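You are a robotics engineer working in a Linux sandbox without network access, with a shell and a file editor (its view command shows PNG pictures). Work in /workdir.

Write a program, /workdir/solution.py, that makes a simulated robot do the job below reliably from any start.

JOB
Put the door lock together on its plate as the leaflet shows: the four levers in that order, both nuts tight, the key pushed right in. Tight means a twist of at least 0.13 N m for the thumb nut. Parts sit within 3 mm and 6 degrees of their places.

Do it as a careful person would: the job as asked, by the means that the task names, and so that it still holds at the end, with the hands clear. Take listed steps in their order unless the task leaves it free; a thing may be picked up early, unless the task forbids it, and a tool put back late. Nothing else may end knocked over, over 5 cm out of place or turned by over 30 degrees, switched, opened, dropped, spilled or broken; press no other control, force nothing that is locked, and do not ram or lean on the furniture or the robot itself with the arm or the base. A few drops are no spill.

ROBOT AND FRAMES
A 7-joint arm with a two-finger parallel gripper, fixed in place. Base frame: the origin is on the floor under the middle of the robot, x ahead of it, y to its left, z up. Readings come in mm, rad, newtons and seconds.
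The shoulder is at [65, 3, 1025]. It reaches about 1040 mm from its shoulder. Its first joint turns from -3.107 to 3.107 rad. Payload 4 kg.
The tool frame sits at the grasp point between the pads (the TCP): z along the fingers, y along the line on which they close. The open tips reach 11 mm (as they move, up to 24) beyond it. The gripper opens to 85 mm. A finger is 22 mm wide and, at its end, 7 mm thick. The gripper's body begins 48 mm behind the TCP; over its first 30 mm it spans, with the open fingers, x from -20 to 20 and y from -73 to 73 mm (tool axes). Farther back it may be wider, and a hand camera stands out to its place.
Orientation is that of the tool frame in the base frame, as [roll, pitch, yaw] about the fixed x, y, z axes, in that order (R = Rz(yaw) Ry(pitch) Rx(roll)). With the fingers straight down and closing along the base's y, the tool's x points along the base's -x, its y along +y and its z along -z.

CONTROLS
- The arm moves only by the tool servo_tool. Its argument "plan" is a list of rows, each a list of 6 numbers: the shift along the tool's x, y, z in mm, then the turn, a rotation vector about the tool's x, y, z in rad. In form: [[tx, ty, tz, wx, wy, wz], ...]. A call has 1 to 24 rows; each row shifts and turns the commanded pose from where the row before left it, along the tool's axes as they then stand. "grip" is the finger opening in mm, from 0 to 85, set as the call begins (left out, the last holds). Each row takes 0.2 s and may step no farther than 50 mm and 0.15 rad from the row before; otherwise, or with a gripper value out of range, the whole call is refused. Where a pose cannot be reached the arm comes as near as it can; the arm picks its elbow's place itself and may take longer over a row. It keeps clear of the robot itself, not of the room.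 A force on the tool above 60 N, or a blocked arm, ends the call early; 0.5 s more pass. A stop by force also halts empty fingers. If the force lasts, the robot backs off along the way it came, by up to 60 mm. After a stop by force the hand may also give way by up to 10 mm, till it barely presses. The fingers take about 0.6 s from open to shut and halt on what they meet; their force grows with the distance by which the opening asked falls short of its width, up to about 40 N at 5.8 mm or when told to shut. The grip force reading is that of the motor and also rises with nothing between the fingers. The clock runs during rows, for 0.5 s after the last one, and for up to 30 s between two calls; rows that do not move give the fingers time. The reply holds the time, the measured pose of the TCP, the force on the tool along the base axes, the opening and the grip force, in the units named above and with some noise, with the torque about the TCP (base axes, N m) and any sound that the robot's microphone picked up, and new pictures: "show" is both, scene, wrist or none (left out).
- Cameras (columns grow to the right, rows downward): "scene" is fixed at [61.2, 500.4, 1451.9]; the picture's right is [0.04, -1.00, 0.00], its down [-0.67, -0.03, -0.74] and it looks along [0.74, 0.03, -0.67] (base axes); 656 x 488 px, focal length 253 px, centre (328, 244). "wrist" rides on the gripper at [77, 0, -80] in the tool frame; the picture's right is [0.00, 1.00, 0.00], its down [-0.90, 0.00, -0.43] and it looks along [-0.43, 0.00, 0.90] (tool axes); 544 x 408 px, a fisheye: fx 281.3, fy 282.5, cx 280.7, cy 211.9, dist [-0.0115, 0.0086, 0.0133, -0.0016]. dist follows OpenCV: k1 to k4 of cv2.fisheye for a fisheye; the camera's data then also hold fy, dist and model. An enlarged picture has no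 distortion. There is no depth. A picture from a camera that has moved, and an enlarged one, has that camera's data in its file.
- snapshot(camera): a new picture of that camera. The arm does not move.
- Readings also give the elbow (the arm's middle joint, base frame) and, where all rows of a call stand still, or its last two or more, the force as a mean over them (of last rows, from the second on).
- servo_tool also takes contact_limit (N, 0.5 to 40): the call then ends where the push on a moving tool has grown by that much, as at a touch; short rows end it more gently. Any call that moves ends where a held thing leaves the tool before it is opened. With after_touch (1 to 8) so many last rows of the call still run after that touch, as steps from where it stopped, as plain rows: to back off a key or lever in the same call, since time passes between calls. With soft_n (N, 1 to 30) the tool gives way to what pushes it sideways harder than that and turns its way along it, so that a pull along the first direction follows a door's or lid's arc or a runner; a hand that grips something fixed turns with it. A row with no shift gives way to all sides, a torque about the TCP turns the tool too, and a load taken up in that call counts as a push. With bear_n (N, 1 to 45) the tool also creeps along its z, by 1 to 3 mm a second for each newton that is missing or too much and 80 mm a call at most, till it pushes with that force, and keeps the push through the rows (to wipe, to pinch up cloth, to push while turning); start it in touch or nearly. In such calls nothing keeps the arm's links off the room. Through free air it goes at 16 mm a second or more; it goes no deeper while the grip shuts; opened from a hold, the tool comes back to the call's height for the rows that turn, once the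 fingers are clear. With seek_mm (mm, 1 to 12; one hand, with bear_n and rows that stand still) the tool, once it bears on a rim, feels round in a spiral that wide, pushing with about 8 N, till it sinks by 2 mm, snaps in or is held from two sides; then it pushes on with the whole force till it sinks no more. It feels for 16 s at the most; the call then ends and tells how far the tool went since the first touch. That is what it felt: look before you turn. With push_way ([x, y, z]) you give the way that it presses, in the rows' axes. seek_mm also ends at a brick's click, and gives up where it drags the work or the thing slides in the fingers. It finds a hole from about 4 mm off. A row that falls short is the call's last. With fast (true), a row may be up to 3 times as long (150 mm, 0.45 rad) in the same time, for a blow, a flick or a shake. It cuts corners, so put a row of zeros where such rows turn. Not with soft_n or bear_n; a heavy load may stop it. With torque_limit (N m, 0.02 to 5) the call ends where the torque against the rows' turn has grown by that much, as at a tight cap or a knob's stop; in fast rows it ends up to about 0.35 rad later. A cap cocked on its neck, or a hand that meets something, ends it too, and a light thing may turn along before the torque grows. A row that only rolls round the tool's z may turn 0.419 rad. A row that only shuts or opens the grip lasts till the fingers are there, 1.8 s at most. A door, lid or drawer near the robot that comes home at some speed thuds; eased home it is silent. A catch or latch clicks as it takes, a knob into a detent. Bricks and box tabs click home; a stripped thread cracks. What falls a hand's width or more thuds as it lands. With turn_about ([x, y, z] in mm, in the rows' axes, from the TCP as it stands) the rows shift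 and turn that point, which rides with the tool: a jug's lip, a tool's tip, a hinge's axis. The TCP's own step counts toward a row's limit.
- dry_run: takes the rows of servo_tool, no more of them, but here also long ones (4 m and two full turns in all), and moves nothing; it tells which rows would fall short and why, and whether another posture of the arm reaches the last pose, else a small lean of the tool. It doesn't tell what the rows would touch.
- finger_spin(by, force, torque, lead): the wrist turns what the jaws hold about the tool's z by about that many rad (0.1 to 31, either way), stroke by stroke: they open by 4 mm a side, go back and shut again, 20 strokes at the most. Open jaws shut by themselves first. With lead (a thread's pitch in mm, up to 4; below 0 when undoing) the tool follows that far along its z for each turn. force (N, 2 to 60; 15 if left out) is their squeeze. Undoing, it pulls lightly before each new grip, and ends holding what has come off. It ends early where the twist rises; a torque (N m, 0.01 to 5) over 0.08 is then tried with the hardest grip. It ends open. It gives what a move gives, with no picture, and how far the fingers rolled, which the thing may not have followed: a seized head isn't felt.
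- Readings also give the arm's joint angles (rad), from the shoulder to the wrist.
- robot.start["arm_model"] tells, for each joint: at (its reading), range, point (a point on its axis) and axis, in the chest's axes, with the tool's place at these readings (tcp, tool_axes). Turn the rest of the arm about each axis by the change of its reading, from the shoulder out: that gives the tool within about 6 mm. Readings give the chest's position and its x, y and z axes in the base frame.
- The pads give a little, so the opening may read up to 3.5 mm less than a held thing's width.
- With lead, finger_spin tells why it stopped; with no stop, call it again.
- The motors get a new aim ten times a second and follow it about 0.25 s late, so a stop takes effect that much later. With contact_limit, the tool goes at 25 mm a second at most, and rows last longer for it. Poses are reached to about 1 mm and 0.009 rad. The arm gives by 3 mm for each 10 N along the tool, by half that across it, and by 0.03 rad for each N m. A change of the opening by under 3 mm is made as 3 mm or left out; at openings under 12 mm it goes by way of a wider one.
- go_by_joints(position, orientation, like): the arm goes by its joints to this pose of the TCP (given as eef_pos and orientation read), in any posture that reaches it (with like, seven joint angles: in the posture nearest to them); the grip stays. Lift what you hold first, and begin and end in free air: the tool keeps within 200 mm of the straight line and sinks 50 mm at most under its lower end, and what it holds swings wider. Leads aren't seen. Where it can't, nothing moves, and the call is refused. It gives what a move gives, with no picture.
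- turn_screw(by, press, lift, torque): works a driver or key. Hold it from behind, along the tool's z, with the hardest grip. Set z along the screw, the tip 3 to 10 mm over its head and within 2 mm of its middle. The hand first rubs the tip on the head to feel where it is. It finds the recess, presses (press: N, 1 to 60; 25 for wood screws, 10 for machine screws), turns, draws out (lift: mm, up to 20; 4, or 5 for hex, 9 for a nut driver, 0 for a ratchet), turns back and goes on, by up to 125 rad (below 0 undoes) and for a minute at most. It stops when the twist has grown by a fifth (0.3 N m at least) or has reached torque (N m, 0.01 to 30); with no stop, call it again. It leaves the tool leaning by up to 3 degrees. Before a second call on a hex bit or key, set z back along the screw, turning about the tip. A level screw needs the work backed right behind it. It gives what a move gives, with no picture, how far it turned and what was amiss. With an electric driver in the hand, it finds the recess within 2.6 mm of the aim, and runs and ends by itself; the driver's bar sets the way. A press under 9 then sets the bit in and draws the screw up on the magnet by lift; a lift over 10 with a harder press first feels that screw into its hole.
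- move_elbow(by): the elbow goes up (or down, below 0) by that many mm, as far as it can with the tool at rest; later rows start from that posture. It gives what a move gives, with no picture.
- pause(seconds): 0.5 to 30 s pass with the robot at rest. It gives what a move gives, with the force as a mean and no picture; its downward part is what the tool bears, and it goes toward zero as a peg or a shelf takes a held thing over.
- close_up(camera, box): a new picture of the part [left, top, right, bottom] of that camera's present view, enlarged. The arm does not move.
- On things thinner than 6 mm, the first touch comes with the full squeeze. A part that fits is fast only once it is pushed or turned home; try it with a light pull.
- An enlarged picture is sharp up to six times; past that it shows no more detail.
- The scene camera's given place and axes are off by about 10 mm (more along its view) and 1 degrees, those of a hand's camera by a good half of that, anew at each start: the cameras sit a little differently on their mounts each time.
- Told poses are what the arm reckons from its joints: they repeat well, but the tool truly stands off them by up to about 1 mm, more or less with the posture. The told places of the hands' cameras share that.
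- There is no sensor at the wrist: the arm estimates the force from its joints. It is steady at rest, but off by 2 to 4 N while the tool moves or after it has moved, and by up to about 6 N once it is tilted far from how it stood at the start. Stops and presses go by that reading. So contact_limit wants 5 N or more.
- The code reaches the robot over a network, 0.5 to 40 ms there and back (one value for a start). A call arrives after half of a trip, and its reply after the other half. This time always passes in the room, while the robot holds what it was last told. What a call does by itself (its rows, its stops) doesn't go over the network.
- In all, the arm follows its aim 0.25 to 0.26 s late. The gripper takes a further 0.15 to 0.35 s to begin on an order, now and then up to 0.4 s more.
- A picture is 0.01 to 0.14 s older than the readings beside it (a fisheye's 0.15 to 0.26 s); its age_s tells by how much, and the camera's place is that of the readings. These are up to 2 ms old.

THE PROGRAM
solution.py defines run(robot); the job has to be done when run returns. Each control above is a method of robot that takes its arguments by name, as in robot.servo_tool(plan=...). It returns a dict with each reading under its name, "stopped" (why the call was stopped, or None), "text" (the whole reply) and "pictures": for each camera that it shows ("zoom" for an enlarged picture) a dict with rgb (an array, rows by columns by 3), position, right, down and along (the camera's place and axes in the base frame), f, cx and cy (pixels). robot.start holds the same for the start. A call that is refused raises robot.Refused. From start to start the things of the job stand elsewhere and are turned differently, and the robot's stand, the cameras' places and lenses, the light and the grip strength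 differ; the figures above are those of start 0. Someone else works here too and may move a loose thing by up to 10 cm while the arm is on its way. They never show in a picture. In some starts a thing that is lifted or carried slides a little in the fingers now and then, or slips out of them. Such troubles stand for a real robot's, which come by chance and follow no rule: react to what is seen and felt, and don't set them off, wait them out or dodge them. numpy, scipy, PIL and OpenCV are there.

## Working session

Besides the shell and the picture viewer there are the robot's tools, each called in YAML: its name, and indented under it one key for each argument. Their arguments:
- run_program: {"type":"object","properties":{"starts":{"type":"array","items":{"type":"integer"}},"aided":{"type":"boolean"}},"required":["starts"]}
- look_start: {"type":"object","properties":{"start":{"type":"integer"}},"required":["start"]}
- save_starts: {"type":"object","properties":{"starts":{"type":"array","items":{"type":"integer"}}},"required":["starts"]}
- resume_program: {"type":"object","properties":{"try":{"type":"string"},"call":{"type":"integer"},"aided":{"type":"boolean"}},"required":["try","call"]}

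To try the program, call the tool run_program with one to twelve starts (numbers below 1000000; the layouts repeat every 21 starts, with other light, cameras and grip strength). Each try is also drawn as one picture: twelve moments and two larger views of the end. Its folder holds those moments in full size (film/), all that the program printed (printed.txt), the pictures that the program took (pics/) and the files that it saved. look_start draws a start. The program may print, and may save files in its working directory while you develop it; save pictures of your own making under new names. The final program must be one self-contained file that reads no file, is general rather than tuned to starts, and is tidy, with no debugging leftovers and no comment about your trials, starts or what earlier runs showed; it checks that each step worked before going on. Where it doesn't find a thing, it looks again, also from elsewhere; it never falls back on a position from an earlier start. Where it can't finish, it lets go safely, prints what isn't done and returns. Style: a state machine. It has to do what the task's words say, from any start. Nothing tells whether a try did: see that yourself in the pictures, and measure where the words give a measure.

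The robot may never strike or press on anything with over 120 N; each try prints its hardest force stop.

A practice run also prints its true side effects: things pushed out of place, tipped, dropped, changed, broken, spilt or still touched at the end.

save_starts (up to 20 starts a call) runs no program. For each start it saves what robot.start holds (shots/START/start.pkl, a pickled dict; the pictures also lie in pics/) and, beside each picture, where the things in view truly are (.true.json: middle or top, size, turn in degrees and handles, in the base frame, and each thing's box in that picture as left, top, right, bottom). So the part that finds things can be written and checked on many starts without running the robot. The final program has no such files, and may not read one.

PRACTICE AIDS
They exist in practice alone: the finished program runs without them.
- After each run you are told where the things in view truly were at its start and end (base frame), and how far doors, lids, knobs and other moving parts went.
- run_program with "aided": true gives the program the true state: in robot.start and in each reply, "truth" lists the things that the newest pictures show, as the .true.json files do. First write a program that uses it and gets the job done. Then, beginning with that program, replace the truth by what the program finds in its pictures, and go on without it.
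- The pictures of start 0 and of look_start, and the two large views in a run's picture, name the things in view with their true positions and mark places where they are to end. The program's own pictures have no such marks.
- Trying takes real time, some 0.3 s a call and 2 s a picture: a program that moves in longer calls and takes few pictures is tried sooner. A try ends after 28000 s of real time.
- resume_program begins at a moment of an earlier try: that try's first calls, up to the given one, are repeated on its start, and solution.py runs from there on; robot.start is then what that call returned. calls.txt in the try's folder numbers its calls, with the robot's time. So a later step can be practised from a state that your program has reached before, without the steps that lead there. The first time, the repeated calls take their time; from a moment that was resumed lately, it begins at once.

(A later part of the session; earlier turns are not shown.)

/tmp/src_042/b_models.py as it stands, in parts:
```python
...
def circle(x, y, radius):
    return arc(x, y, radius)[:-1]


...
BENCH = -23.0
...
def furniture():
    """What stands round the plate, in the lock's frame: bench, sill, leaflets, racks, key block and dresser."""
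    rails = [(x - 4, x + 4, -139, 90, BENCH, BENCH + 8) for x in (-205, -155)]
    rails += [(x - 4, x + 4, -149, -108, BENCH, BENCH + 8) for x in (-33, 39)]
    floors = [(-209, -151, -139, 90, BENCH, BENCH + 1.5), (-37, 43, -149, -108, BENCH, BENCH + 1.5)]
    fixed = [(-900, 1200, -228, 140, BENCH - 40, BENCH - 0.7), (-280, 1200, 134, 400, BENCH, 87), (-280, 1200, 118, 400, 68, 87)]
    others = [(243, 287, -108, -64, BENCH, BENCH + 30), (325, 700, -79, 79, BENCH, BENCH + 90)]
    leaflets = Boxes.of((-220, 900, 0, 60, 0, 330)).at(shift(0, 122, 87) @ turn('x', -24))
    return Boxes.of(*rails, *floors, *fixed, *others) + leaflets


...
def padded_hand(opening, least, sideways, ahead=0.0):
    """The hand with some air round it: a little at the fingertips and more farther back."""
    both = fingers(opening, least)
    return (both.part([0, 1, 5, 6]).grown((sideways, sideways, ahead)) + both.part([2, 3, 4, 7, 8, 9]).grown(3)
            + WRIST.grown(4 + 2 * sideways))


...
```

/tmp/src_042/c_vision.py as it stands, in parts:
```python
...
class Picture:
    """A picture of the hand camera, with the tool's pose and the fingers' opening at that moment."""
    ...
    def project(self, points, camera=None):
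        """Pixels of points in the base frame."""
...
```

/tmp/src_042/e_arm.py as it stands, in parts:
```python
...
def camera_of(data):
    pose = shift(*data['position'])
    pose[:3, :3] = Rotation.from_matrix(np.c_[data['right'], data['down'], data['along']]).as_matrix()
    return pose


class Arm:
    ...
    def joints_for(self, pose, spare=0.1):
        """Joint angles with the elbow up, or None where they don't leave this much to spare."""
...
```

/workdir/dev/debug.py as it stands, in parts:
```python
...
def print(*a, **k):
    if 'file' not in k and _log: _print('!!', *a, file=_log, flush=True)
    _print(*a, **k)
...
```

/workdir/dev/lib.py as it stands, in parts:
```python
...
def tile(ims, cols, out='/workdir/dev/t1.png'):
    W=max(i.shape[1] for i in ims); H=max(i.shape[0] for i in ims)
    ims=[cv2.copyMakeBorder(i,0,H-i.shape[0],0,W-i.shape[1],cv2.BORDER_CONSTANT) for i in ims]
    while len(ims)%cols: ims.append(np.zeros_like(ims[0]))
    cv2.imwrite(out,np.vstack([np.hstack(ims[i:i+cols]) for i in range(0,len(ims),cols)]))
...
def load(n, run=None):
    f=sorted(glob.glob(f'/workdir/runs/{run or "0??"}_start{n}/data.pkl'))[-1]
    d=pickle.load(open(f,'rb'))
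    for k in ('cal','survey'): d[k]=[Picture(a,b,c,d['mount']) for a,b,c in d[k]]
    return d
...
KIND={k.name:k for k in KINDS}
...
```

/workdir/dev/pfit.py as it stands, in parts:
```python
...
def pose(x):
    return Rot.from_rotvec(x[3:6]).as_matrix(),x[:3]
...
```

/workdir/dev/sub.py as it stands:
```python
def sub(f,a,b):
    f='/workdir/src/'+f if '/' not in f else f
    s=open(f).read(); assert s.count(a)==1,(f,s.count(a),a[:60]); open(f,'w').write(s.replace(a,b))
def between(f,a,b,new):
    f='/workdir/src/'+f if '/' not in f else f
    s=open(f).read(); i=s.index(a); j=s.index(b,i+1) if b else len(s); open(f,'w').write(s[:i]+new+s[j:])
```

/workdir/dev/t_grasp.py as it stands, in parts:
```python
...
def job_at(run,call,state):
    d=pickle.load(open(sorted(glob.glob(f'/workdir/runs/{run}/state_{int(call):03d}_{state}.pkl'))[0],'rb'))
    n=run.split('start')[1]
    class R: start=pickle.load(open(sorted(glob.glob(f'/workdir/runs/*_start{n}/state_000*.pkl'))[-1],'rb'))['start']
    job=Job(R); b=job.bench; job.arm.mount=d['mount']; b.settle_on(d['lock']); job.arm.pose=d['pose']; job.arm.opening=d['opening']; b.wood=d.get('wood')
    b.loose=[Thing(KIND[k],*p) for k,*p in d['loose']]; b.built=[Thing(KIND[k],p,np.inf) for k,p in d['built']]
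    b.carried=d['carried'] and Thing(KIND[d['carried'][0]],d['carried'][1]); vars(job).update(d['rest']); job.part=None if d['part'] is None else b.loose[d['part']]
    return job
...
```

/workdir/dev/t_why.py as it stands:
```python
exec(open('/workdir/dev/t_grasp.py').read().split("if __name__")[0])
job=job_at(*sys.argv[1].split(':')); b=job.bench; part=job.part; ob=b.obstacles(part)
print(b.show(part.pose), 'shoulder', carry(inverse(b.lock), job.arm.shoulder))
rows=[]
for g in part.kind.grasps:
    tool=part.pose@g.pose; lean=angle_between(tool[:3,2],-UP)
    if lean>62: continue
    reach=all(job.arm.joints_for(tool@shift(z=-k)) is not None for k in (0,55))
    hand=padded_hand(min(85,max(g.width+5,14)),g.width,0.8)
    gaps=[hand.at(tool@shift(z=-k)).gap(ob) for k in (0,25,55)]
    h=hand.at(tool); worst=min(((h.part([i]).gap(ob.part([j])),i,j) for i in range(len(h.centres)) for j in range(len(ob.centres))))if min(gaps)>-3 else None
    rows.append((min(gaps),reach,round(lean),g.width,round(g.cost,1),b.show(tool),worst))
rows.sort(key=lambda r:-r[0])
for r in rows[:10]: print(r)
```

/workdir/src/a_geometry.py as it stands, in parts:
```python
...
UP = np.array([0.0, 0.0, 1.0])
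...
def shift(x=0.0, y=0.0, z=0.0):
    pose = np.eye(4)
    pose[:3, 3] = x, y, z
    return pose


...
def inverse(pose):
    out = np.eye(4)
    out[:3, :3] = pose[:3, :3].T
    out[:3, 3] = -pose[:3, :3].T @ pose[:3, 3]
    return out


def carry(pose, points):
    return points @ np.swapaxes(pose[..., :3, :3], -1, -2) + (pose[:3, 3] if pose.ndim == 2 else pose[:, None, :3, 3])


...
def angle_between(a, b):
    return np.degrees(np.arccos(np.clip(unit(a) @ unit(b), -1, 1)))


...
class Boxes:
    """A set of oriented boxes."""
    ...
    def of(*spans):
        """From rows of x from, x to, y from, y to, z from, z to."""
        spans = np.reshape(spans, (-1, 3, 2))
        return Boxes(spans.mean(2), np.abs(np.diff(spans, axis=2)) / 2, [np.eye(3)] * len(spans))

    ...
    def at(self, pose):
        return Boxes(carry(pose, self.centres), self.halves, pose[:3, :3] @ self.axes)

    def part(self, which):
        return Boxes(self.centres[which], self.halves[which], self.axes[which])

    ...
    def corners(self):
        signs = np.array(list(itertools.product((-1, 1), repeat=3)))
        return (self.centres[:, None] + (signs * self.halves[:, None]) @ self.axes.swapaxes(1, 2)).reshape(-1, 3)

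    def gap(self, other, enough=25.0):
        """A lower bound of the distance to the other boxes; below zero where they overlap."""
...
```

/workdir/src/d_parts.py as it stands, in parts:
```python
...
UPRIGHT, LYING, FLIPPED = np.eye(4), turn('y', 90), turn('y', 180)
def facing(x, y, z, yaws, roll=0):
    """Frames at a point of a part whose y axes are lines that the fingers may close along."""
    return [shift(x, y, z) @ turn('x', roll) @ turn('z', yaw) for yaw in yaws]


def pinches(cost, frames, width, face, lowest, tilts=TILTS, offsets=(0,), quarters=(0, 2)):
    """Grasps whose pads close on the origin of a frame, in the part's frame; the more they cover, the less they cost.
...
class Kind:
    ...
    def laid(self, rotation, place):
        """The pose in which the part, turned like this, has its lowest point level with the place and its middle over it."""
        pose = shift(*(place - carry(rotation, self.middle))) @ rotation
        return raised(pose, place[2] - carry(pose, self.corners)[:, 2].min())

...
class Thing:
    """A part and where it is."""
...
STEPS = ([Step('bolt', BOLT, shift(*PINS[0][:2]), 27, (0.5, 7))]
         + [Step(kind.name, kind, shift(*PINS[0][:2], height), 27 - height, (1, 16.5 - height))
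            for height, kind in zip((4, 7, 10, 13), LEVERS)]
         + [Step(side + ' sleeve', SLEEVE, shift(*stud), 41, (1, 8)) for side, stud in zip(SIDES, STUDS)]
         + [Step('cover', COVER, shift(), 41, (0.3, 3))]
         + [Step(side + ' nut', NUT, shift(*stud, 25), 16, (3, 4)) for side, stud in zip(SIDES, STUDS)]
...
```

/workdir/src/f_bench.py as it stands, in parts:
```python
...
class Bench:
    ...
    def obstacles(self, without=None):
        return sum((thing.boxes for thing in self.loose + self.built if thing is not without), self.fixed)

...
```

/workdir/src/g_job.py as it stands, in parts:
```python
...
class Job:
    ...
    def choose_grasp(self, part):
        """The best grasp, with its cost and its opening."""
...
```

View /workdir/dev/t1.png

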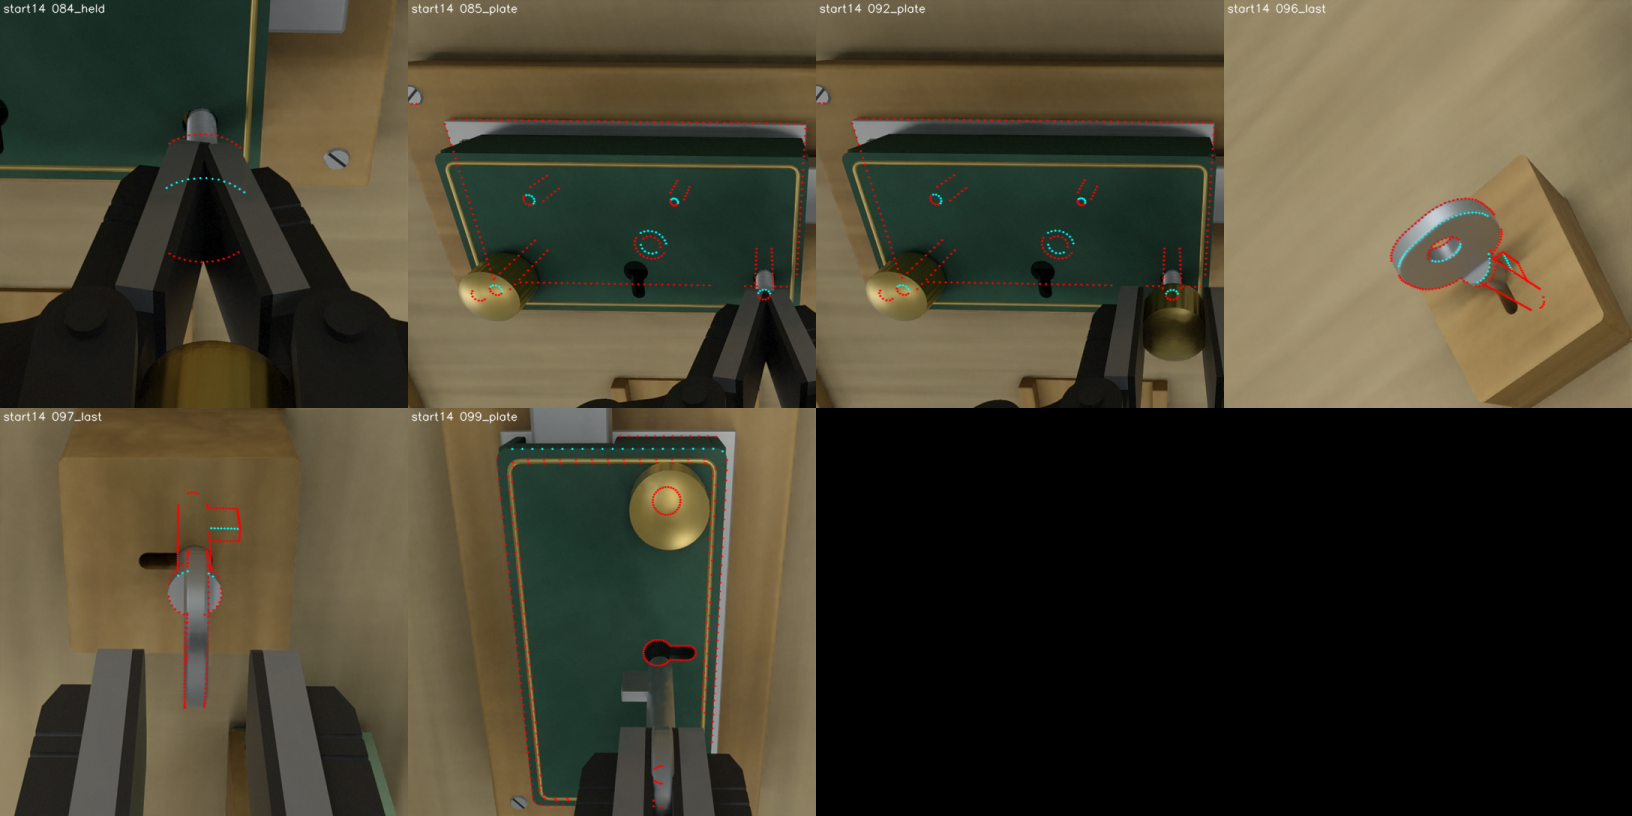

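```bash
cd /workdir && awk '/== PICK right nut/{f=1} f' runs/044_start14/log.txt | head -8 | cut -c1-170; sed -n 477,497p runs/044_start14/calls.txt | cut -c1-200; ls runs/044_start14/pics | awk -F_ '$1>=478 && $1<=497' | tr '\n' ' '
```

```text
== PICK right nut t=1040 call 477 cpu 32
grasp [  0.    0.   26.5 180.    0.    0. ] 19 31
last look 1.04 [-0.17 -0.63  0.03  0.    0.    0.  ]
at grasp [-0.03  0.25  0.03 -0.    0.   -0.01] [0.4, 0.2, 0.8]
gripped 18.8 40.9 [0.4, 0.2, 0.8]
== ALIGN right nut t=1066 call 491 cpu 32
held 0.53 [-0.11 -0.04  2.27 -0.03 42.52  0.01] T:OFF d=[ -1.9  -0.4 -49.5] tilt=42/5 yaw+0
!! align: the nut cannot be made out in the fingers
477 1040.2 s snapshot
478 1042.1 s servo_tool
479 1043.4 s move_elbow
480 1044.9 s pause
481 1048.8 s servo_tool
482 1051.3 s servo_tool
483 1051.4 s close_up
484 1053.5 s servo_tool
485 1055.0 s pause
486 1056.9 s servo_tool
487 1058.8 s servo_tool
488 1060.7 s servo_tool
489 1062.6 s servo_tool
490 1064.7 s servo_tool
491 1065.8 s servo_tool
492 1066.9 s move_elbow
493 1068.4 s pause
494 1073.8 s servo_tool
495 1074.7 s servo_tool
496 1074.7 s close_up
497 1076.9 s servo_tool
480_zoom.json 480_zoom.png 482_zoom.json 482_zoom.png 484_zoom.json 484_zoom.png 486_zoom.json 486_zoom.png 487_wrist.json 487_wrist.png 491_zoom.json 491_zoom.png 
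```

```bash
cd /workdir && grep -n "DROP\|!!" runs/044_start9/log.txt | head -8; awk '/== LOCATE key/{f=1} f' runs/044_start9/log.txt | grep -v "^at grasp\|^spin\|^bow" | cut -c1-170 | head -64
```

```text
159:!! the sleeve seems to have moved
243:!! insert: the right nut does not go in
275:  DROP at [ 82.2 -35.4 116.4] 0.0
276:!! align: the arm was stopped on its way
297:!! pick: the key is not in the fingers
304:!! locate: the key cannot be reached
310:!! locate: the key cannot be reached
315:!! locate: the key cannot be reached
== LOCATE key t=1342 call 524 cpu 33
measure key 0.84 [264.1 -84.1 -22.    0.7   0.4   0.3] 2 True T:ok d=[ 1.   0.8 -0.2] tilt=0/0 yaw+0
last look 0.98 [ 0.06  0.03 -0.01 -0.   -0.   -0.  ]
plan 0.55 False
== PICK key t=1364 call 536 cpu 33
grasp [  0.    0.   69.9 180.    0.    0. ] 3.4 15.4
last look 0.67 [-0.23 -0.92  0.02 -0.    0.    0.01]
gripped 4.1 22.1 [-0.9, 2.5, 1.3]
== ALIGN key t=1390 call 548 cpu 33
  stopped: servo_tool stopped in row 12: the held thing left the tool; the commanded pose is now the measured one
  DROP at [ 82.2 -35.4 116.4] 0.0
!! align: the arm was stopped on its way
== RECOVER key t=1394 call 550 cpu 34
== HUNT key t=1400 call 553 cpu 34
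examine key 3668 0.58 [  57.3  -31.5   62.3 -139.3    4.7   -2.6] True T:OFF d=[37.9 50.  57.1] tilt=139/99 yaw+92
examine key 3668 0.8 [  99.   -72.6  -10.5 -100.    14.5   81.7] True T:OFF d=[1.5 0.2 4.9] tilt=99/99 yaw+176
examine key 3668 0.55 [-57.6 -23.2   0.8  11.6  37.6   7.6] True T:OFF d=[-44.1 100.   44.7] tilt=39/99 yaw+102
examine key 3668 0.78 [ 99.1 -72.2 -10.9 100.    7.2 -93.4] True T:ok d=[ 1.6 -0.9 -1. ] tilt=99/99 yaw+1
examine key 3668 0.61 [ -22.5  -29.7   49.3 -137.1   -4.7   88.6] True T:OFF d=[-49.5 109.2  45. ] tilt=136/99 yaw-176
examine key 3668 0.75 [  56.8  -32.9   52.8 -141.5    4.2   -2.2] True T:OFF d=[35.9 48.8 46.7] tilt=141/99 yaw+92
examine key 3668 0.66 [  6.2 -25.7   2.9 -10.6  36.6 170. ] False T:OFF d=[-24.9  87.   48.1] tilt=37/99 yaw-94
examine key 3668 0.53 [  60.5  -33.6   42.9 -160.    55.9   21.3] True T:OFF d=[ 4.8 51.7 44.1] tilt=121/99 yaw+116
examine key 3668 0.43 [ 84.9 -55.1  -5.5  -4.  -28.    8.9] True T:OFF d=[11.5  5.2 42.5] tilt=28/99 yaw+104
== LOCATE key t=1403 call 564 cpu 93
measure key 0.65 [ 98.8 -72.1 -10.6 -98.8   6.2  84.4] 3 True T:OFF d=[0.8 0.1 5.4] tilt=98/99 yaw+179
plan 40.89 False
== PICK key t=1483 call 576 cpu 98
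grasp [-11.  -19.   25.5  -0.   80.   60. ] 6.6 14.6
last look 0.68 [ 0.27  0.51 -0.    0.    0.   -0.01]
gripped 9.2 25.1 [-0.4, 2.2, 1.0]
!! pick: the key is not in the fingers
== RECOVER key t=1518 call 589 cpu 98
== HUNT key t=1524 call 591 cpu 98
measure key 0.77 [ 98.5 -70.  -11.  -98.8   1.2  85.6] 2 True T:OFF d=[0.7 0.4 4.9] tilt=98/99 yaw+179
== LOCATE key t=1544 call 600 cpu 98
measure key 0.73 [ 98.6 -70.1 -10.9 -98.8   1.3  85.7] 3 True T:OFF d=[0.6 0.3 5. ] tilt=98/99 yaw+179
!! locate: the key cannot be reached
== RECOVER key t=1557 call 611 cpu 103
== LOCATE key t=1565 call 612 cpu 103
measure key 0.8 [ 98.6 -70.2 -10.9  99.   -0.2 -94.1] 3 True T:ok d=[ 1.1 -0.5 -0.6] tilt=99/99 yaw+0
last look 0.9 [ 0.08 -0.94  0.7   0.    0.   -0.  ]
!! locate: the key cannot be reached
== RECOVER key t=1576 call 622 cpu 108
== LOCATE key t=1584 call 623 cpu 108
measure key 0.8 [ 98.8 -70.1 -10.6  99.1  -0.3 -94.3] 3 True T:ok d=[ 1.4 -0.6 -0.3] tilt=99/99 yaw+0
!! locate: the key cannot be reached
== RECOVER key t=1597 call 634 cpu 112
== LOCATE key t=1604 call 635 cpu 112
measure key 0.81 [ 98.7 -70.3 -10.4  99.1  -0.6 -94.3] 3 True T:ok d=[ 1.1 -0.6 -0. ] tilt=99/99 yaw+0
plan 73.03 False
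== PICK key t=1615 call 644 cpu 117
grasp [  11.    19.    25.5    0.    80.  -120. ] 6.6 14
last look 1.02 [ 0.09 -0.19  0.03  0.    0.   -0.01]
gripped 6.3 24.3 [-0.8, 1.2, 1.6]
== ALIGN key t=1652 call 659 cpu 117
== SET_DOWN key t=1652 call 659 cpu 117
held 0.96 [-0.68 -0.41  0.15 -0.16 -0.42 -0.11] T:ok d=[ 0.4 -0.4  0.1] tilt=98/99 yaw+0
spot [ 113.5 -100.   -13.    90.     0.   -90. ] 13.5 [  87.  -104.5    8.7 -162.7    5.     3.1] [np.float64(-51.3), np.float64(-51.3), np.float64(-55.3), np.float64(-48
== HUNT key t=1680 call 665 cpu 132
UNWIND [0.574, 0.698, -0.347, 1.815, -2.791, -0.375, 1.281]
measure key 0.22 [ 86.4 -59.2 -16.8  89.9  41.4 -89.7] 2 True T:OFF d=[11.  47.1 -0.5] tilt=89/99 yaw+1
examine key 3668 0.65 [  53.4  -46.    30.8 -140.3  -78.3   48.7] False T:OFF d=[41.4 80.  44.3] tilt=98/99 yaw+139
examine key 3668 0.66 [ 111.8  -98.9  -11.6 -100.9    1.9   89.1] True T:ok d=[0.2 0.1 3.1] tilt=100/99 yaw-179
examine key 3668 0.55 [ -8.1 -40.2  52.7 174.8 -58.7 173.1] False T:OFF d=[-37.5 125.2  53.6] tilt=121/99 yaw-95
```

```bash
cd /workdir && awk '/== HUNT key t=1680/{f=1} f' runs/044_start9/log.txt | grep -v "^at grasp\|^spin\|^bow\|^examine.*T:OFF" | cut -c1-150 | head -70; grep -h "^held" runs/03[5-9]*/log.txt runs/04*/log.txt | awk '{k=($0~/T:ok/)?"ok":"off"; h[k" "int($2*10)]++} END{for(i in h) print i,h[i]}' | sort -k1,1 -k2,2n | tr '\n' ';'
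```

```text
== HUNT key t=1680 call 665 cpu 132
UNWIND [0.574, 0.698, -0.347, 1.815, -2.791, -0.375, 1.281]
measure key 0.22 [ 86.4 -59.2 -16.8  89.9  41.4 -89.7] 2 True T:OFF d=[11.  47.1 -0.5] tilt=89/99 yaw+1
examine key 3668 0.66 [ 111.8  -98.9  -11.6 -100.9    1.9   89.1] True T:ok d=[0.2 0.1 3.1] tilt=100/99 yaw-179
examine key 3668 0.49 [111.7 -97.5 -18.1 -89.7  -3.2  90.8] True T:ok d=[0.4 0.5 3.1] tilt=89/99 yaw-178
examine key 3668 0.71 [112.1 -98.6 -17.7 -98.1   2.5  89.1] True T:ok d=[ 0.6  0.2 -1.3] tilt=98/99 yaw-179
== LOCATE key t=1715 call 688 cpu 188
measure key 0.65 [  59.6  -25.2   28.9  131.2    2.1 -166.1] 3 False T:OFF d=[51.4 84.9 23.1] tilt=131/99 yaw-74
!! locate: the key is no longer in its place
== HUNT key t=1790 call 698 cpu 191
examine key 3668 0.76 [ 112.8 -100.9  -16.9  -98.9    3.4   88.2] True T:ok d=[-0.1 -1.6 -1. ] tilt=98/99 yaw+179
== LOCATE key t=1798 call 711 cpu 244
measure key 0.81 [112.1 -99.2 -10.7  99.5  -0.9 -91.5] 3 True T:ok d=[ 1.  -0.7 -0.6] tilt=99/99 yaw+0
last look 0.81 [-0.05 -0.76  0.71 -0.    0.   -0.  ]
plan 71.37 False
== PICK key t=1885 call 728 cpu 248
grasp [ -0.   20.3  51.6  -0.   80.  -90. ] 26 34
last look 0.98 [ 0.04 -0.55  0.94 -0.    0.   -0.  ]
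gripped 25.9 20.3 [0.9, 1.7, 0.3]
== ALIGN key t=1911 call 740 cpu 248
== SET_DOWN key t=1911 call 740 cpu 248
held 1.04 [ 0.3   0.01 -0.32  0.09 -0.61  0.18] T:ok d=[-0.  -0.2 -1.2] tilt=98/99 yaw+0
spot [ 113.5 -100.   -13.    90.     0.   -90. ] 9.08 [ 57.2 -99.9   1.8 180.    0.    0.2] [np.float64(-54.6), np.float64(-86.8), np.float64(-61.3), 
== HUNT key t=1944 call 746 cpu 268
measure key 0.87 [ 113.3 -100.7  -10.1  100.2    0.1  -91. ] 2 True T:ok d=[ 0.8 -0.8 -0.4] tilt=100/99 yaw+0
== LOCATE key t=1970 call 755 cpu 269
measure key 0.8 [ 113.4 -100.5  -10.7   99.6   -0.7  -90.9] 3 True T:ok d=[ 0.8 -0.8 -0.7] tilt=99/99 yaw+0
plan 88.36 False
== PICK key t=2010 call 772 cpu 273
grasp [ -0.   20.3  51.6  -0.   80.  -90. ] 26 38
last look 1.0 [ 0.02 -0.25  0.95 -0.    0.   -0.  ]
gripped 25.9 24.5 [-1.6, 0.7, -0.2]
== ALIGN key t=2040 call 786 cpu 273
== SET_DOWN key t=2040 call 786 cpu 273
held 1.0 [-0.4  -0.23  0.39 -0.01 -0.83  0.16] T:ok d=[-0.1  0.2 -2.2] tilt=98/99 yaw+0
spot [ 113.5 -100.   -13.    90.     0.   -90. ] 9.18 [  57.3 -100.     2.7  180.     0.     0.2] [np.float64(-60.6), np.float64(-104.8), np.float64(-
== HUNT key t=2074 call 792 cpu 295
measure key 0.89 [112.9 -99.7 -10.3  99.9  -0.2 -90.7] 2 True T:ok d=[ 1.   0.1 -0.5] tilt=99/99 yaw+0
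== LOCATE key t=2088 call 799 cpu 295
measure key 0.79 [112.9 -99.5 -10.8  99.7  -0.8 -90.5] 3 True T:ok d=[ 1.   0.1 -0.9] tilt=99/99 yaw+0
plan 106.36 False
== PICK key t=2126 call 816 cpu 299
grasp [ -0.   20.3  51.6  -0.   80.  -90. ] 26 38
last look 0.98 [ 0.05 -0.3   0.94 -0.    0.   -0.  ]
gripped 25.9 20.6 [-0.2, 2.9, 0.6]
== ALIGN key t=2152 call 828 cpu 299
== SET_DOWN key t=2152 call 828 cpu 299
held 1.0 [-0.43 -0.09 -0.06  0.05 -0.93  0.15] T:ok d=[-0.2  1.  -1.4] tilt=98/99 yaw+0
spot [ 113.5 -100.   -13.    90.     0.   -90. ] 8.95 [  57.9 -100.     2.6  180.     0.     0.2] [np.float64(-66.6), np.float64(-122.8), np.float64(-
== HUNT key t=2184 call 834 cpu 318
measure key 0.84 [ 112.  -100.1  -10.1  100.    -0.4  -90.8] 2 True T:ok d=[ 1.1 -0.6 -0.3] tilt=99/99 yaw+0
== LOCATE key t=2198 call 841 cpu 318
measure key 0.78 [ 112.  -100.   -10.7   99.6   -0.7  -90.5] 3 True T:ok d=[ 1.1 -0.6 -0.7] tilt=99/99 yaw+0
last look 0.84 [-0.02  0.16  0.04  0.    0.    0.  ]
plan 124.36 False
== PICK key t=2237 call 859 cpu 323
grasp [ -0.   20.3  51.6  -0.   80.  -90. ] 26 38
last look 0.99 [-0.   -0.37  0.95 -0.    0.   -0.  ]
gripped 25.9 19.8 [-0.7, 1.2, -0.3]
== ALIGN key t=2267 call 873 cpu 323
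== SET_DOWN key t=2267 call 873 cpu 323
held 1.01 [-0.28 -0.43  0.11  0.11 -0.84  0.33] T:ok d=[-0.2  0.7 -1.7] tilt=98/99 yaw+0
spot [ 113.5 -100.   -13.    90.     0.   -90. ] 9.1 [  57.6  -99.9    2.7 -180.     0.     0.2] [np.float64(-72.6), np.float64(-140.8), np.float64(-7
== HUNT key t=2301 call 879 cpu 345
measure key 0.88 [113.8 -99.2 -10.5  98.9  -4.1 -90.4] 2 True T:ok d=[ 0.4 -0.6 -0. ] tilt=98/99 yaw+0
== LOCATE key t=2316 call 886 cpu 345
measure key 0.78 [113.6 -99.  -10.9  99.3  -0.7 -90.1] 3 True T:ok d=[ 0.7 -0.1 -0.7] tilt=99/99 yaw+0
plan 142.37 False
== PICK key t=2355 call 903 cpu 349
grasp [ -0.   20.3  51.6  -0.   80.  -90. ] 26 38
off 5 3;off 6 6;off 7 30;off 8 5;off 9 2;off 11 1;ok 5 5;ok 6 4;ok 7 4;ok 8 17;ok 9 75;ok 10 128;ok 11 84;
```

```bash
cd /workdir && for s in 10 12; do grep -n "examine key\|measure key\|!! locate: the key\|== SURVEY" runs/044_start$s/log.txt | cut -c1-140; echo; done; awk '/== LOCATE right sleeve/{f=1} f' runs/044_start12/log.txt | grep -v "^==\|^check\|^!!" | cut -c1-150 | head -22; ls runs/044_start12/state*RECOVER* | head -2
```

```text
4:== SURVEY bolt t=47 call 23 cpu 6
5:examine key 1 0.7 [263.9 -87.4 -20.2  -0.3   0.5   0.1] False T:ok d=[-1.3  0.8  1.3] tilt=0/0 yaw+0
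7:examine key 10 0.93 [263.9 -85.7 -22.4   1.8   0.1  -0.2] True T:ok d=[-1.1  1.3 -1. ] tilt=1/0 yaw+0
187:examine key 10 0.33 [288.8 -79.9 -21.3   0.7   0.8  12.7] True T:OFF d=[ 22.2 -12.2   0.2] tilt=1/0 yaw+13
245:!! locate: the key is not to be seen
246:== SURVEY key t=1528 call 534 cpu 33
247:examine key 1 0.62 [262.6 -87.8 -20.4  -0.6   1.6  -0.1] True T:ok d=[-1.9  1.1  1.1] tilt=1/0 yaw+0
248:examine key 10 0.71 [262.7 -87.9 -22.2   0.4  -1.3 179.9] True T:OFF d=[ 1.8  5.  -0.7] tilt=1/0 yaw-179
249:examine key 10 0.78 [267.3 -84.3 -21.5   1.7  -3.    2.8] True T:ok d=[ 1.3  1.  -0.1] tilt=3/0 yaw+3
251:measure key 0.83 [264.9 -87.  -21.    0.1  -0.3  -1. ] 2 True T:ok d=[-0.8  0.5  0.5] tilt=0/0 yaw+0
271:measure key 0.89 [ -0.5 -12.1  -0.6  -0.2  -0.1   0.4] 2 True T:ok d=[-1.5  1.  -0.1] tilt=0/0 yaw+0

4:== SURVEY bolt t=44 call 22 cpu 6
5:examine key 1 0.91 [265.7 -83.7 -20.9   1.7  -0.7  -0.2] False T:ok d=[-0.6  0.6  1. ] tilt=1/0 yaw+0
285:measure key 0.48 [261.  -77.  -27.4   6.3   1.2  -0. ] 2 True T:OFF d=[-0.2  6.  -5.8] tilt=6/0 yaw+0
286:!! locate: the key is no longer in its place
288:!! locate: the key is not to be seen
289:== SURVEY key t=1627 call 646 cpu 46
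290:examine key 1 0.91 [265.7 -83.8 -21.    1.6  -0.8  -0.2] True T:ok d=[-0.6  0.6  1. ] tilt=1/0 yaw+0
292:measure key 0.74 [263.5 -83.2 -21.7   1.5   0.8   0.3] 2 True T:ok d=[-1.   1.9  0.3] tilt=1/0 yaw+0
314:measure key 0.81 [ -0.7 -12.1   1.2   2.2   1.8   0.2] 2 True T:ok d=[-0.6  0.3  2.1] tilt=2/3 yaw+0

measure sleeve 1.06 [299.9 108.1 -22.4   0.1  -0.1   0. ] 2 True T:ok d=[0.1 0.4 1.2] tilt=0/0 yaw+0
measure sleeve 1.04 [299.7 108.1 -22.5   0.1  -0.    0.6] 3 True T:ok d=[-0.   0.6  1. ] tilt=0/0 yaw+0
measure sleeve 1.05 [299.8 108.1 -22.7   0.   -0.1  46.6] 3 True T:ok d=[0.  0.5 0.8] tilt=0/0 yaw+0
measure sleeve 1.05 [299.8 108.  -22.5  -0.   -0.1  46.6] 3 True T:ok d=[0.  0.4 1. ] tilt=0/0 yaw+0
measure sleeve 1.02 [ 299.9  108.2  -22.7   -0.     0.  -159.2] 3 True T:ok d=[0.3 0.5 0.9] tilt=0/0 yaw+0
measure sleeve 1.04 [299.7 108.  -22.6   0.   -0.1  46.5] 3 True T:ok d=[-0.   0.5  1. ] tilt=0/0 yaw+0
measure sleeve 1.03 [299.8 108.1 -22.5  -0.   -0.1  48.3] 3 True T:ok d=[0.  0.5 1. ] tilt=0/0 yaw+0
measure sleeve 1.02 [300.  108.4 -22.9   0.   -0.   46.5] 3 True T:ok d=[0.4 0.6 0.6] tilt=0/0 yaw+0
measure sleeve 1.01 [299.6 107.9 -22.8  -0.   -0.   45.9] 3 True T:ok d=[-0.2  0.5  0.7] tilt=0/0 yaw+0
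plan 16.6 False
grasp [-22.2   0.   25.2 180.  -45.    0. ] 14 19.0
last look 1.1 [ 0.08 -0.28 -0.01 -0.   -0.    0.  ]
at grasp [-0.35  0.05 -0.09  0.    0.01 -0.  ] [-2.5, -1.5, 0.6]
gripped 12.4 26.9 [-2.3, -1.6, 0.4]
held 1.11 [ 0.86  0.11  1.27 -0.22  0.15 -0.21] T:ok d=[-0.5  1.3 -0.3] tilt=0/0 yaw+0
plate 1.11 [ 0.22  0.17 -0.2  -0.   -0.    0.03]
held 1.15 [ 0.03  0.08 -0.08 -0.15  0.1  -0.14] T:ok d=[-0.4  0.8 -0.3] tilt=0/0 yaw+0
plate 1.12 [ 0.29  0.19 -0.13 -0.   -0.    0.03]
held 1.1 [-0.13  0.04  0.27 -0.05  0.5  -0.05] T:ok d=[-0.7  0.3  0.2] tilt=0/0 yaw+0
inserted False 1.0 [-0.51 -0.66 -0.68] [3.6, 1.3, 1.4] misfit 1.1 -0.17
measure sleeve 1.09 [ 44.  -14.7  -0.    0.    0.2   0.3] 2 True T:ok d=[-0.6  0.4  0.5] tilt=0/0 yaw+0
measure cover 1.13 [167.   14.2 -22.9  -0.2   0.1  92.6] 2 True T:ok d=[-0.3  1.   1.1] tilt=0/0 yaw+0
runs/044_start12/state_356_RECOVER.pkl
runs/044_start12/state_365_RECOVER.pkl
```

```bash
cd /workdir && cat > dev/t_map.py <<'EOF'
exec(open('/workdir/dev/t_grasp.py').read().split("if __name__")[0])
job=job_at(*sys.argv[1].split(':')); b=job.bench
kind=KIND[sys.argv[2]]; rot=eval(sys.argv[3]) if len(sys.argv)>3 else UPRIGHT
b.built=[Thing(s.kind,b.lock@s.seat,np.inf) for s in STEPS[:[s.kind for s in STEPS].index(kind)]]
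xs=(-240,-120,-40,40,120,200,260,300)
print('   ',xs)
for y in (122,115,108,100,90,75,62,-205):
    row=[]
    for x in xs:
        job.part=Thing(kind,b.lock@kind.laid(rot,np.array([x,y,BENCH]))); b.loose=[job.part]
        c,g,o=job.choose_grasp(job.part); row.append('%5.1f/%2d'%(c,angle_between((job.part.pose@g.pose)[:3,2],-UP)) if g else '   -    ')
    print(y,*row)
EOF
python3 dev/t_map.py 044_start12:356:RECOVER sleeve;  python3 dev/t_why.py 044_start12:356:RECOVER | cut -c1-200 | head -6
```

```text
    (-240, -120, -40, 40, 120, 200, 260, 300)
122   8.6/32   8.6/32  10.5/32  10.5/32   8.6/32   8.6/32  10.5/32    -    
115   4.9/29   4.9/29   8.6/32   8.6/32   4.9/29   4.9/29   8.6/32    -    
108   4.9/29   4.9/29   4.9/29   4.9/29   4.9/29   4.9/29   4.9/29    -    
100   3.6/19   4.6/19   4.6/19   4.6/19   4.6/19   4.6/19   4.9/29  16.6/45
90   3.6/19   3.6/19   3.6/19   3.6/19   3.6/19   3.6/19   3.6/19  16.6/45
75   2.2/ 9   2.2/ 9   2.2/ 9   2.2/ 9   2.2/ 9   2.2/ 9   3.6/19   9.2/40
62   1.8/ 0   2.2/ 9   8.1/19   8.1/19   2.2/ 9   2.2/ 9   2.2/ 9   7.2/40
-205   0.8/ 0   0.8/ 0   0.8/ 0   0.8/ 0   0.8/ 0   0.8/ 0   0.8/ 0   0.8/ 0
[299.9 108.  -23.    0.   -0.    0. ] shoulder [ -17.12 -607.73  261.36]
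(np.float64(0.3879822917516975), False, 50, 14, np.float64(5.7), array([286.1,  94.3,   1.2, 180. , -50. ,  45. ]), (np.float64(0.3879822917516975), 0, 6))
(np.float64(0.1897292349549815), False, 50, 14, np.float64(6.5), array([285.1,  93.3,   1. , 180. , -50. ,  45. ]), (np.float64(0.1897292349549815), 0, 6))
(np.float64(-0.11539783603844), False, 50, 14, np.float64(8.2), array([283.7,  91.8,   0.6, 180. , -50. ,  45. ]), (np.float64(-0.11539783603844), 0, 6))
(np.float64(-1.0154164247695405), True, 45, 14, np.float64(8.9), array([284.2,  92.3,   2.2, 180. , -45. ,  45. ]), (np.float64(-1.0154164247695405), 9, 8))
(np.float64(-1.0833683040728772), False, 57, 14, np.float64(7.9), array([292. , 100.2,  11.2, 180. , -57. ,  45. ]), (np.float64(-1.0833683040728772), 5, 10))
```

```bash
cd /workdir && cat > dev/t_x.py <<'EOF'
exec(open('/workdir/dev/t_grasp.py').read().split("if __name__")[0])
job=job_at('044_start12',356,'RECOVER'); b=job.bench; part=job.part; ob=b.obstacles(part)
for yaw in range(0,180,5):
    row=''
    for tilt in range(-60,-14,3):
        best=-9;reach=False
        for g in pinches(0,facing(0,0,11,[yaw]),14,(3,11),(7,3,12,15),[tilt],quarters=[0]):
            tool=part.pose@g.pose; reach=all(job.arm.joints_for(tool@shift(z=-k)) is not None for k in (0,55))
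            hand=padded_hand(19,14,0.8); best=max(best,min(hand.at(tool@shift(z=-k)).gap(ob) for k in (0,25,55)))
        row+=' %3.0f%s'%(best,' ' if reach else 'x')
    if yaw<110 and yaw>10: print(yaw,row)
EOF
python3 dev/t_x.py
```

```text
15   -9   -9   -9   -9   -9   -9   -9   -9   -9   -9   -9   -9   -9   -9   -9x  -9x
20   -9   -9   -9   -9   -9   -9   -9   -9   -9   -9   -9   -9   -9   -9   -9   -9x
25   -9   -9   -9   -9   -9   -9   -9   -9   -9   -9   -9   -9   -9   -9   -9   -9x
30   -9   -9   -9   -9   -9   -9   -9   -9   -9   -9   -9   -9   -9   -9   -9   -9 
35   -9x  -9x  -9   -9   -9   -9   -9   -9   -9   -9   -9   -9   -9   -9   -9   -9 
40   -4x  -6x  -8x  -9   -9   -9   -9   -9   -9   -9   -9   -9   -9   -9   -9   -9 
45    1x  -1x  -3x  -5x  -7   -9   -9   -9   -9   -9   -9   -9   -9   -9   -9   -9 
50   -4x  -6x  -7x  -9x  -9x  -9   -9   -9   -9   -9   -9   -9   -9   -9   -9   -9 
55   -9x  -9x  -9x  -9x  -9x  -9   -9   -9   -9   -9   -9   -9   -9   -9   -9   -9 
60   -9x  -9x  -9x  -9x  -9x  -9   -9   -9   -9   -9   -9   -9   -9   -9   -9   -9 
65   -9x  -9x  -9x  -9x  -9x  -9   -9   -9   -9   -9   -9   -9   -9   -9   -9   -9 
70   -9x  -9x  -9x  -9x  -9x  -9   -9   -9   -9   -9   -9   -9   -9   -9   -9   -9 
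75   -9x  -9x  -9x  -9x  -9x  -9   -9   -9   -9   -9   -9   -9   -9   -9   -9   -9 
80   -9x  -9x  -9x  -9x  -9x  -9   -9   -9   -9   -9   -9   -9   -9   -9   -9   -9 
85   -9x  -9x  -9x  -9x  -9   -9   -9   -9   -9   -9   -9   -9   -9   -9   -9   -9 
90   -9x  -9x  -9x  -9   -9   -9   -9   -9   -9   -9   -9   -9   -9   -9   -9   -9 
95   -9x  -9x  -9   -9   -9   -9   -9   -9   -9   -9   -9   -9   -9   -9   -9   -9 
100   -9x  -9   -9   -9   -9   -9   -9   -9   -9   -9   -9   -9   -9   -9   -9   -9 
105   -9   -9   -9   -9   -9   -9   -9   -9   -9   -9   -9   -9   -9   -9   -9   -9 
```

```bash
cd /workdir && cat > dev/t_x.py <<'EOF'
exec(open('/workdir/dev/t_grasp.py').read().split("if __name__")[0])
job=job_at('044_start12',356,'RECOVER'); b=job.bench
import json
from PIL import Image
ims=[]
fs=sorted(glob.glob('/workdir/runs/044_start12/pics/*_wrist.json'))
sel=[]
for f in fs:
    d=json.load(open(f)); p=carry(inverse(b.lock),np.array(d['position']))
    if p[0]>200: sel.append((f,d,p))
print([(f[-14:],p.round()) for f,d,p in sel][:8])
for f,d,p in (sel[0],sel[2]):
    d['rgb']=np.array(Image.open(f[:-4]+'png').convert('RGB')); tool=camera_of(d)@inverse(job.arm.told_mount); pic=Picture(d,tool,85,job.arm.mount)
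    im=cv2.resize(d['rgb'][:,:,::-1],None,fx=1.5,fy=1.5)
    for span in ((325, 700, -79, 79, BENCH, BENCH + 90),(-280, 1200, 118, 400, 68, 87)):
        c=Boxes.of(span).corners()
        for i in range(8):
            for j in range(i):
                if (np.abs(c[i]-c[j])>0).sum()==1:
                    for q in pic.project(carry(b.lock,np.linspace(c[i],c[j],80))): cv2.circle(im,(int(q[0]*1.5),int(q[1]*1.5)),1,(0,0,255),-1)
    ims.append(im)
tile(ims,2)
EOF
python3 dev/t_x.py
```

```text
[('034_wrist.json', array([307., -68., 280.])), ('404_wrist.json', array([355.,  21., 163.])), ('414_wrist.json', array([245.,  23., 164.])), ('429_wrist.json', array([245.,  23., 164.])), ('441_wrist.json', array([245.,  23., 164.])), ('455_wrist.json', array([246.,  23., 165.])), ('470_wrist.json', array([246.,  23., 164.])), ('486_wrist.json', array([246.,  23., 165.]))]
```

View /workdir/dev/t1.png

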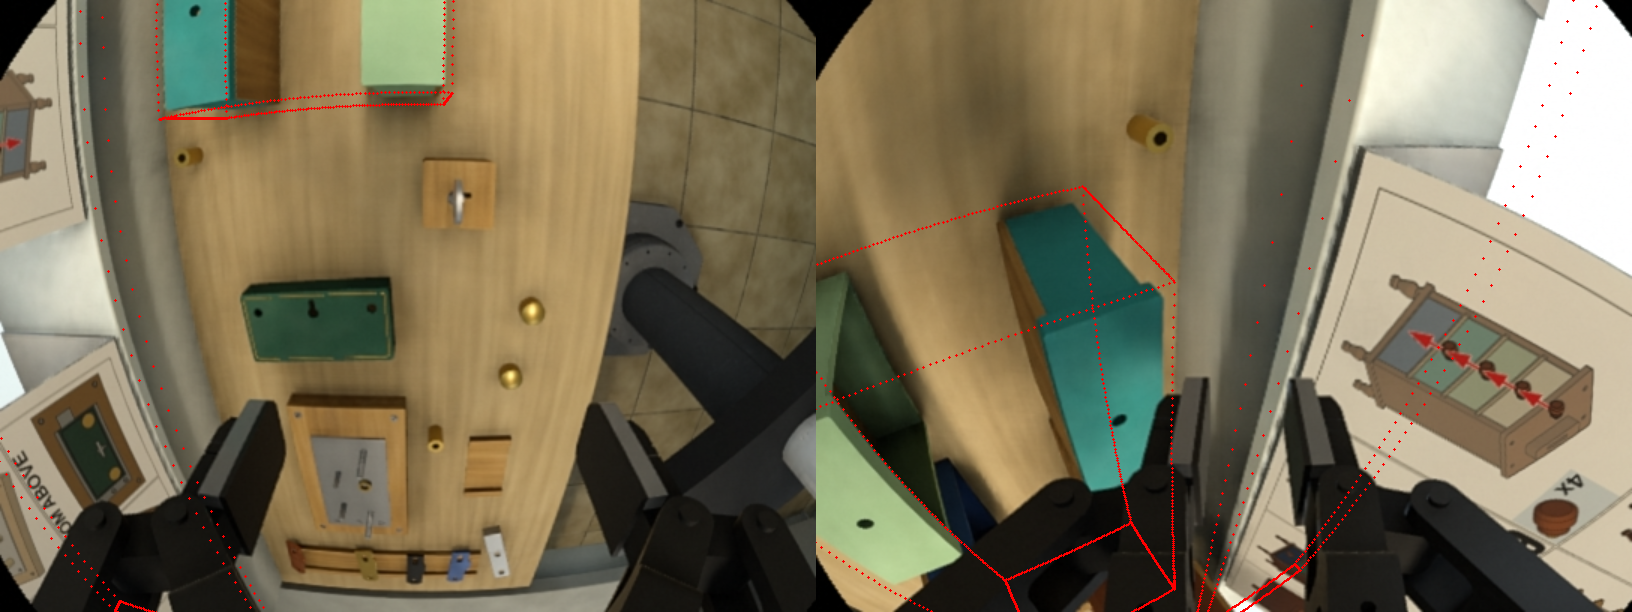

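```bash
cd /workdir && cat > dev/t_x.py <<'EOF'
import json,glob,numpy as np
np.set_printoptions(precision=1,suppress=True)
seen={}
for d in sorted(glob.glob('shots/*'),key=lambda s:int(s.split('/')[1])):
    T={}
    for f in glob.glob(d+'/pics/*.true.json'):
        j=json.load(open(f)); j=j if isinstance(j,list) else j.get('things',j)
        for t in j: T.setdefault(t['name'],[]).append(t)
    if 'door key' not in T: continue
    k=T['door key'][0]; a=np.radians(k['yaw']); R=np.array([[np.cos(a),np.sin(a),0],[-np.sin(a),np.cos(a),0],[0,0,1]])
    out=[]
    for n in T:
        if 'drawer' in n: t=T[n][0]; out.append((n,(R@(np.array(t['centre'])-k['centre'])).round(0).tolist(),t.get('size'),round(t['yaw']-k['yaw'])))
    print(d,out)
EOF
python3 dev/t_x.py | cut -c1-260 | head -24
```

```text
shots/0 [('green drawer', [117.0, 32.0, 9.0], [106.0, 40.0, 89.0], 0)]
shots/1 [('green drawer', [117.0, 32.0, 9.0], [106.0, 40.0, 89.0], 0), ('teal drawer', [117.0, 142.0, 9.0], [106.0, 40.0, 89.0], 0)]
shots/2 []
shots/3 []
shots/4 [('green drawer', [117.0, 32.0, 9.0], [106.0, 40.0, 89.0], 0), ('teal drawer', [117.0, 142.0, 9.0], [106.0, 40.0, 89.0], 0)]
shots/5 []
shots/6 []
shots/7 []
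shots/8 []
shots/9 [('green drawer', [117.0, 33.0, 9.0], [106.0, 40.0, 89.0], 0)]
shots/10 [('green drawer', [117.0, 32.0, 9.0], [106.0, 40.0, 89.0], 0), ('teal drawer', [117.0, 142.0, 9.0], [106.0, 40.0, 89.0], 0)]
shots/11 []
shots/12 []
shots/13 [('green drawer', [117.0, 33.0, 9.0], [106.0, 40.0, 89.0], 0), ('teal drawer', [117.0, 143.0, 9.0], [106.0, 40.0, 89.0], 0)]
shots/14 []
shots/15 []
shots/16 [('green drawer', [117.0, 32.0, 9.0], [106.0, 40.0, 89.0], 0)]
shots/17 []
shots/18 [('green drawer', [117.0, 33.0, 9.0], [106.0, 40.0, 89.0], 0), ('blue drawer', [257.0, 33.0, 9.0], [106.0, 40.0, 89.0], 0), ('teal drawer', [117.0, 143.0, 9.0], [106.0, 40.0, 89.0], 0)]
shots/19 []
```

```bash
cd /workdir && python3 - <<'EOF'
exec(open('/workdir/dev/sub.py').read())
sub('b_models.py', "(325, 700, -79, 79, BENCH, BENCH + 90)", "(329, 700, -77, 75, BENCH, BENCH + 89)")
sub('b_models.py', "key block and dresser", "key block and drawers")
EOF
cat > dev/t_x.py <<'EOF'
exec(open('/workdir/dev/t_grasp.py').read().split("if __name__")[0])
job=job_at('044_start12',356,'RECOVER'); b=job.bench; part=job.part; ob=b.obstacles(part)
print(list(range(-54,-29,3)))
for yaw in range(30,75,5):
    row=''
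    for tilt in range(-54,-29,3):
        best=(-9,)
        for low in (3,7,12,15):
         for off in (0,4,-4,7,-7):
          for g in pinches(0,facing(0,0,11,[yaw]),14,(3,11),[low],[tilt],[off],quarters=[0]):
            tool=part.pose@g.pose; reach=all(job.arm.joints_for(tool@shift(z=-k)) is not None for k in (0,55))
            hand=padded_hand(19,14,0.8); best=max(best,(min(hand.at(tool@shift(z=-k)).gap(ob) for k in (0,25,55)),low,off,g.cost))
        row+=' %3.0f%s%-12s'%(best[0],' ' if reach else 'x','%d,%d,%.0f'%best[1:] if best[0]>0 else '')
    print(yaw,row)
EOF
python3 dev/t_x.py
```

```text
[-54, -51, -48, -45, -42, -39, -36, -33, -30]
30   -9               -9               -9               -9               -9               -9               -9               -9               -9             
35   -9               -9               -9               -9               -9               -9               -9               -9               -9             
40   -4x              -5               -9               -9               -9               -9               -9               -9               -9             
45    2x7,-7,7         0x3,-7,7        -3               -6               -9               -9               -9               -9               -9             
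50    1x15,-7,23      -1x              -2x              -4               -6               -7               -9               -9               -9             
55   -4x              -6x              -7x              -9               -9               -9               -9               -9               -9             
60   -9x              -9x              -9x              -9               -9               -9               -9               -9               -9             
65   -9x              -9x              -9x              -9x              -9               -9               -9               -9               -9             
70   -9x              -9x              -9x              -9x              -9               -9               -9               -9               -9             
```

```bash
cd /workdir && cat > dev/t_x.py <<'EOF'
exec(open('/workdir/dev/t_grasp.py').read().split("if __name__")[0])
job=job_at('044_start12',356,'RECOVER'); b=job.bench; part=job.part; ob=b.obstacles(part)
print(list(range(-51,-32,3)))
for yaw in range(35,65,3):
    row=''
    for tilt in range(-51,-32,3):
        best=(-9,)
        for low in (3,7,12,15):
         for off in (0,-4,-7,-10,-12,-14):
          for g in pinches(0,facing(0,0,11,[yaw]),14,(3,11),[low],[tilt],[off],quarters=[0]):
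            tool=part.pose@g.pose; reach=all(job.arm.joints_for(tool@shift(z=-k)) is not None for k in (0,55))
            hand=padded_hand(19,14,0.8); best=max(best,(min(hand.at(tool@shift(z=-k)).gap(ob) for k in (0,25,55)),-g.cost,low,off))
        row+=' %3.0f%s%-12s'%(best[0],' ' if reach else 'x','%.0f,%d,%d'%best[1:] if best[0]>0 else '')
    print(yaw,row)
EOF
python3 dev/t_x.py
```

```text
[-51, -48, -45, -42, -39, -36, -33]
35   -9               -9               -9               -9               -9               -9               -9             
38   -5               -8               -9               -9               -9               -9               -9             
41   -1               -4               -7               -9               -9               -9               -9             
44    3x-10,3,-14     -0               -3               -7               -9               -9               -9             
47    5x-18,7,-14      3 -10,3,-14      0 -10,3,-14     -3               -6               -9               -9             
50    3x-18,7,-14      2x-19,7,-14      0 -17,7,-14     -1               -3               -6               -9             
53   -0x              -1x              -3               -4               -6               -7               -9             
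56   -3x              -5x              -6               -7               -8               -9               -9             
59   -7x              -8x              -9               -9               -9               -9               -9             
62   -9x              -9x              -9x              -9               -9               -9               -9             
```

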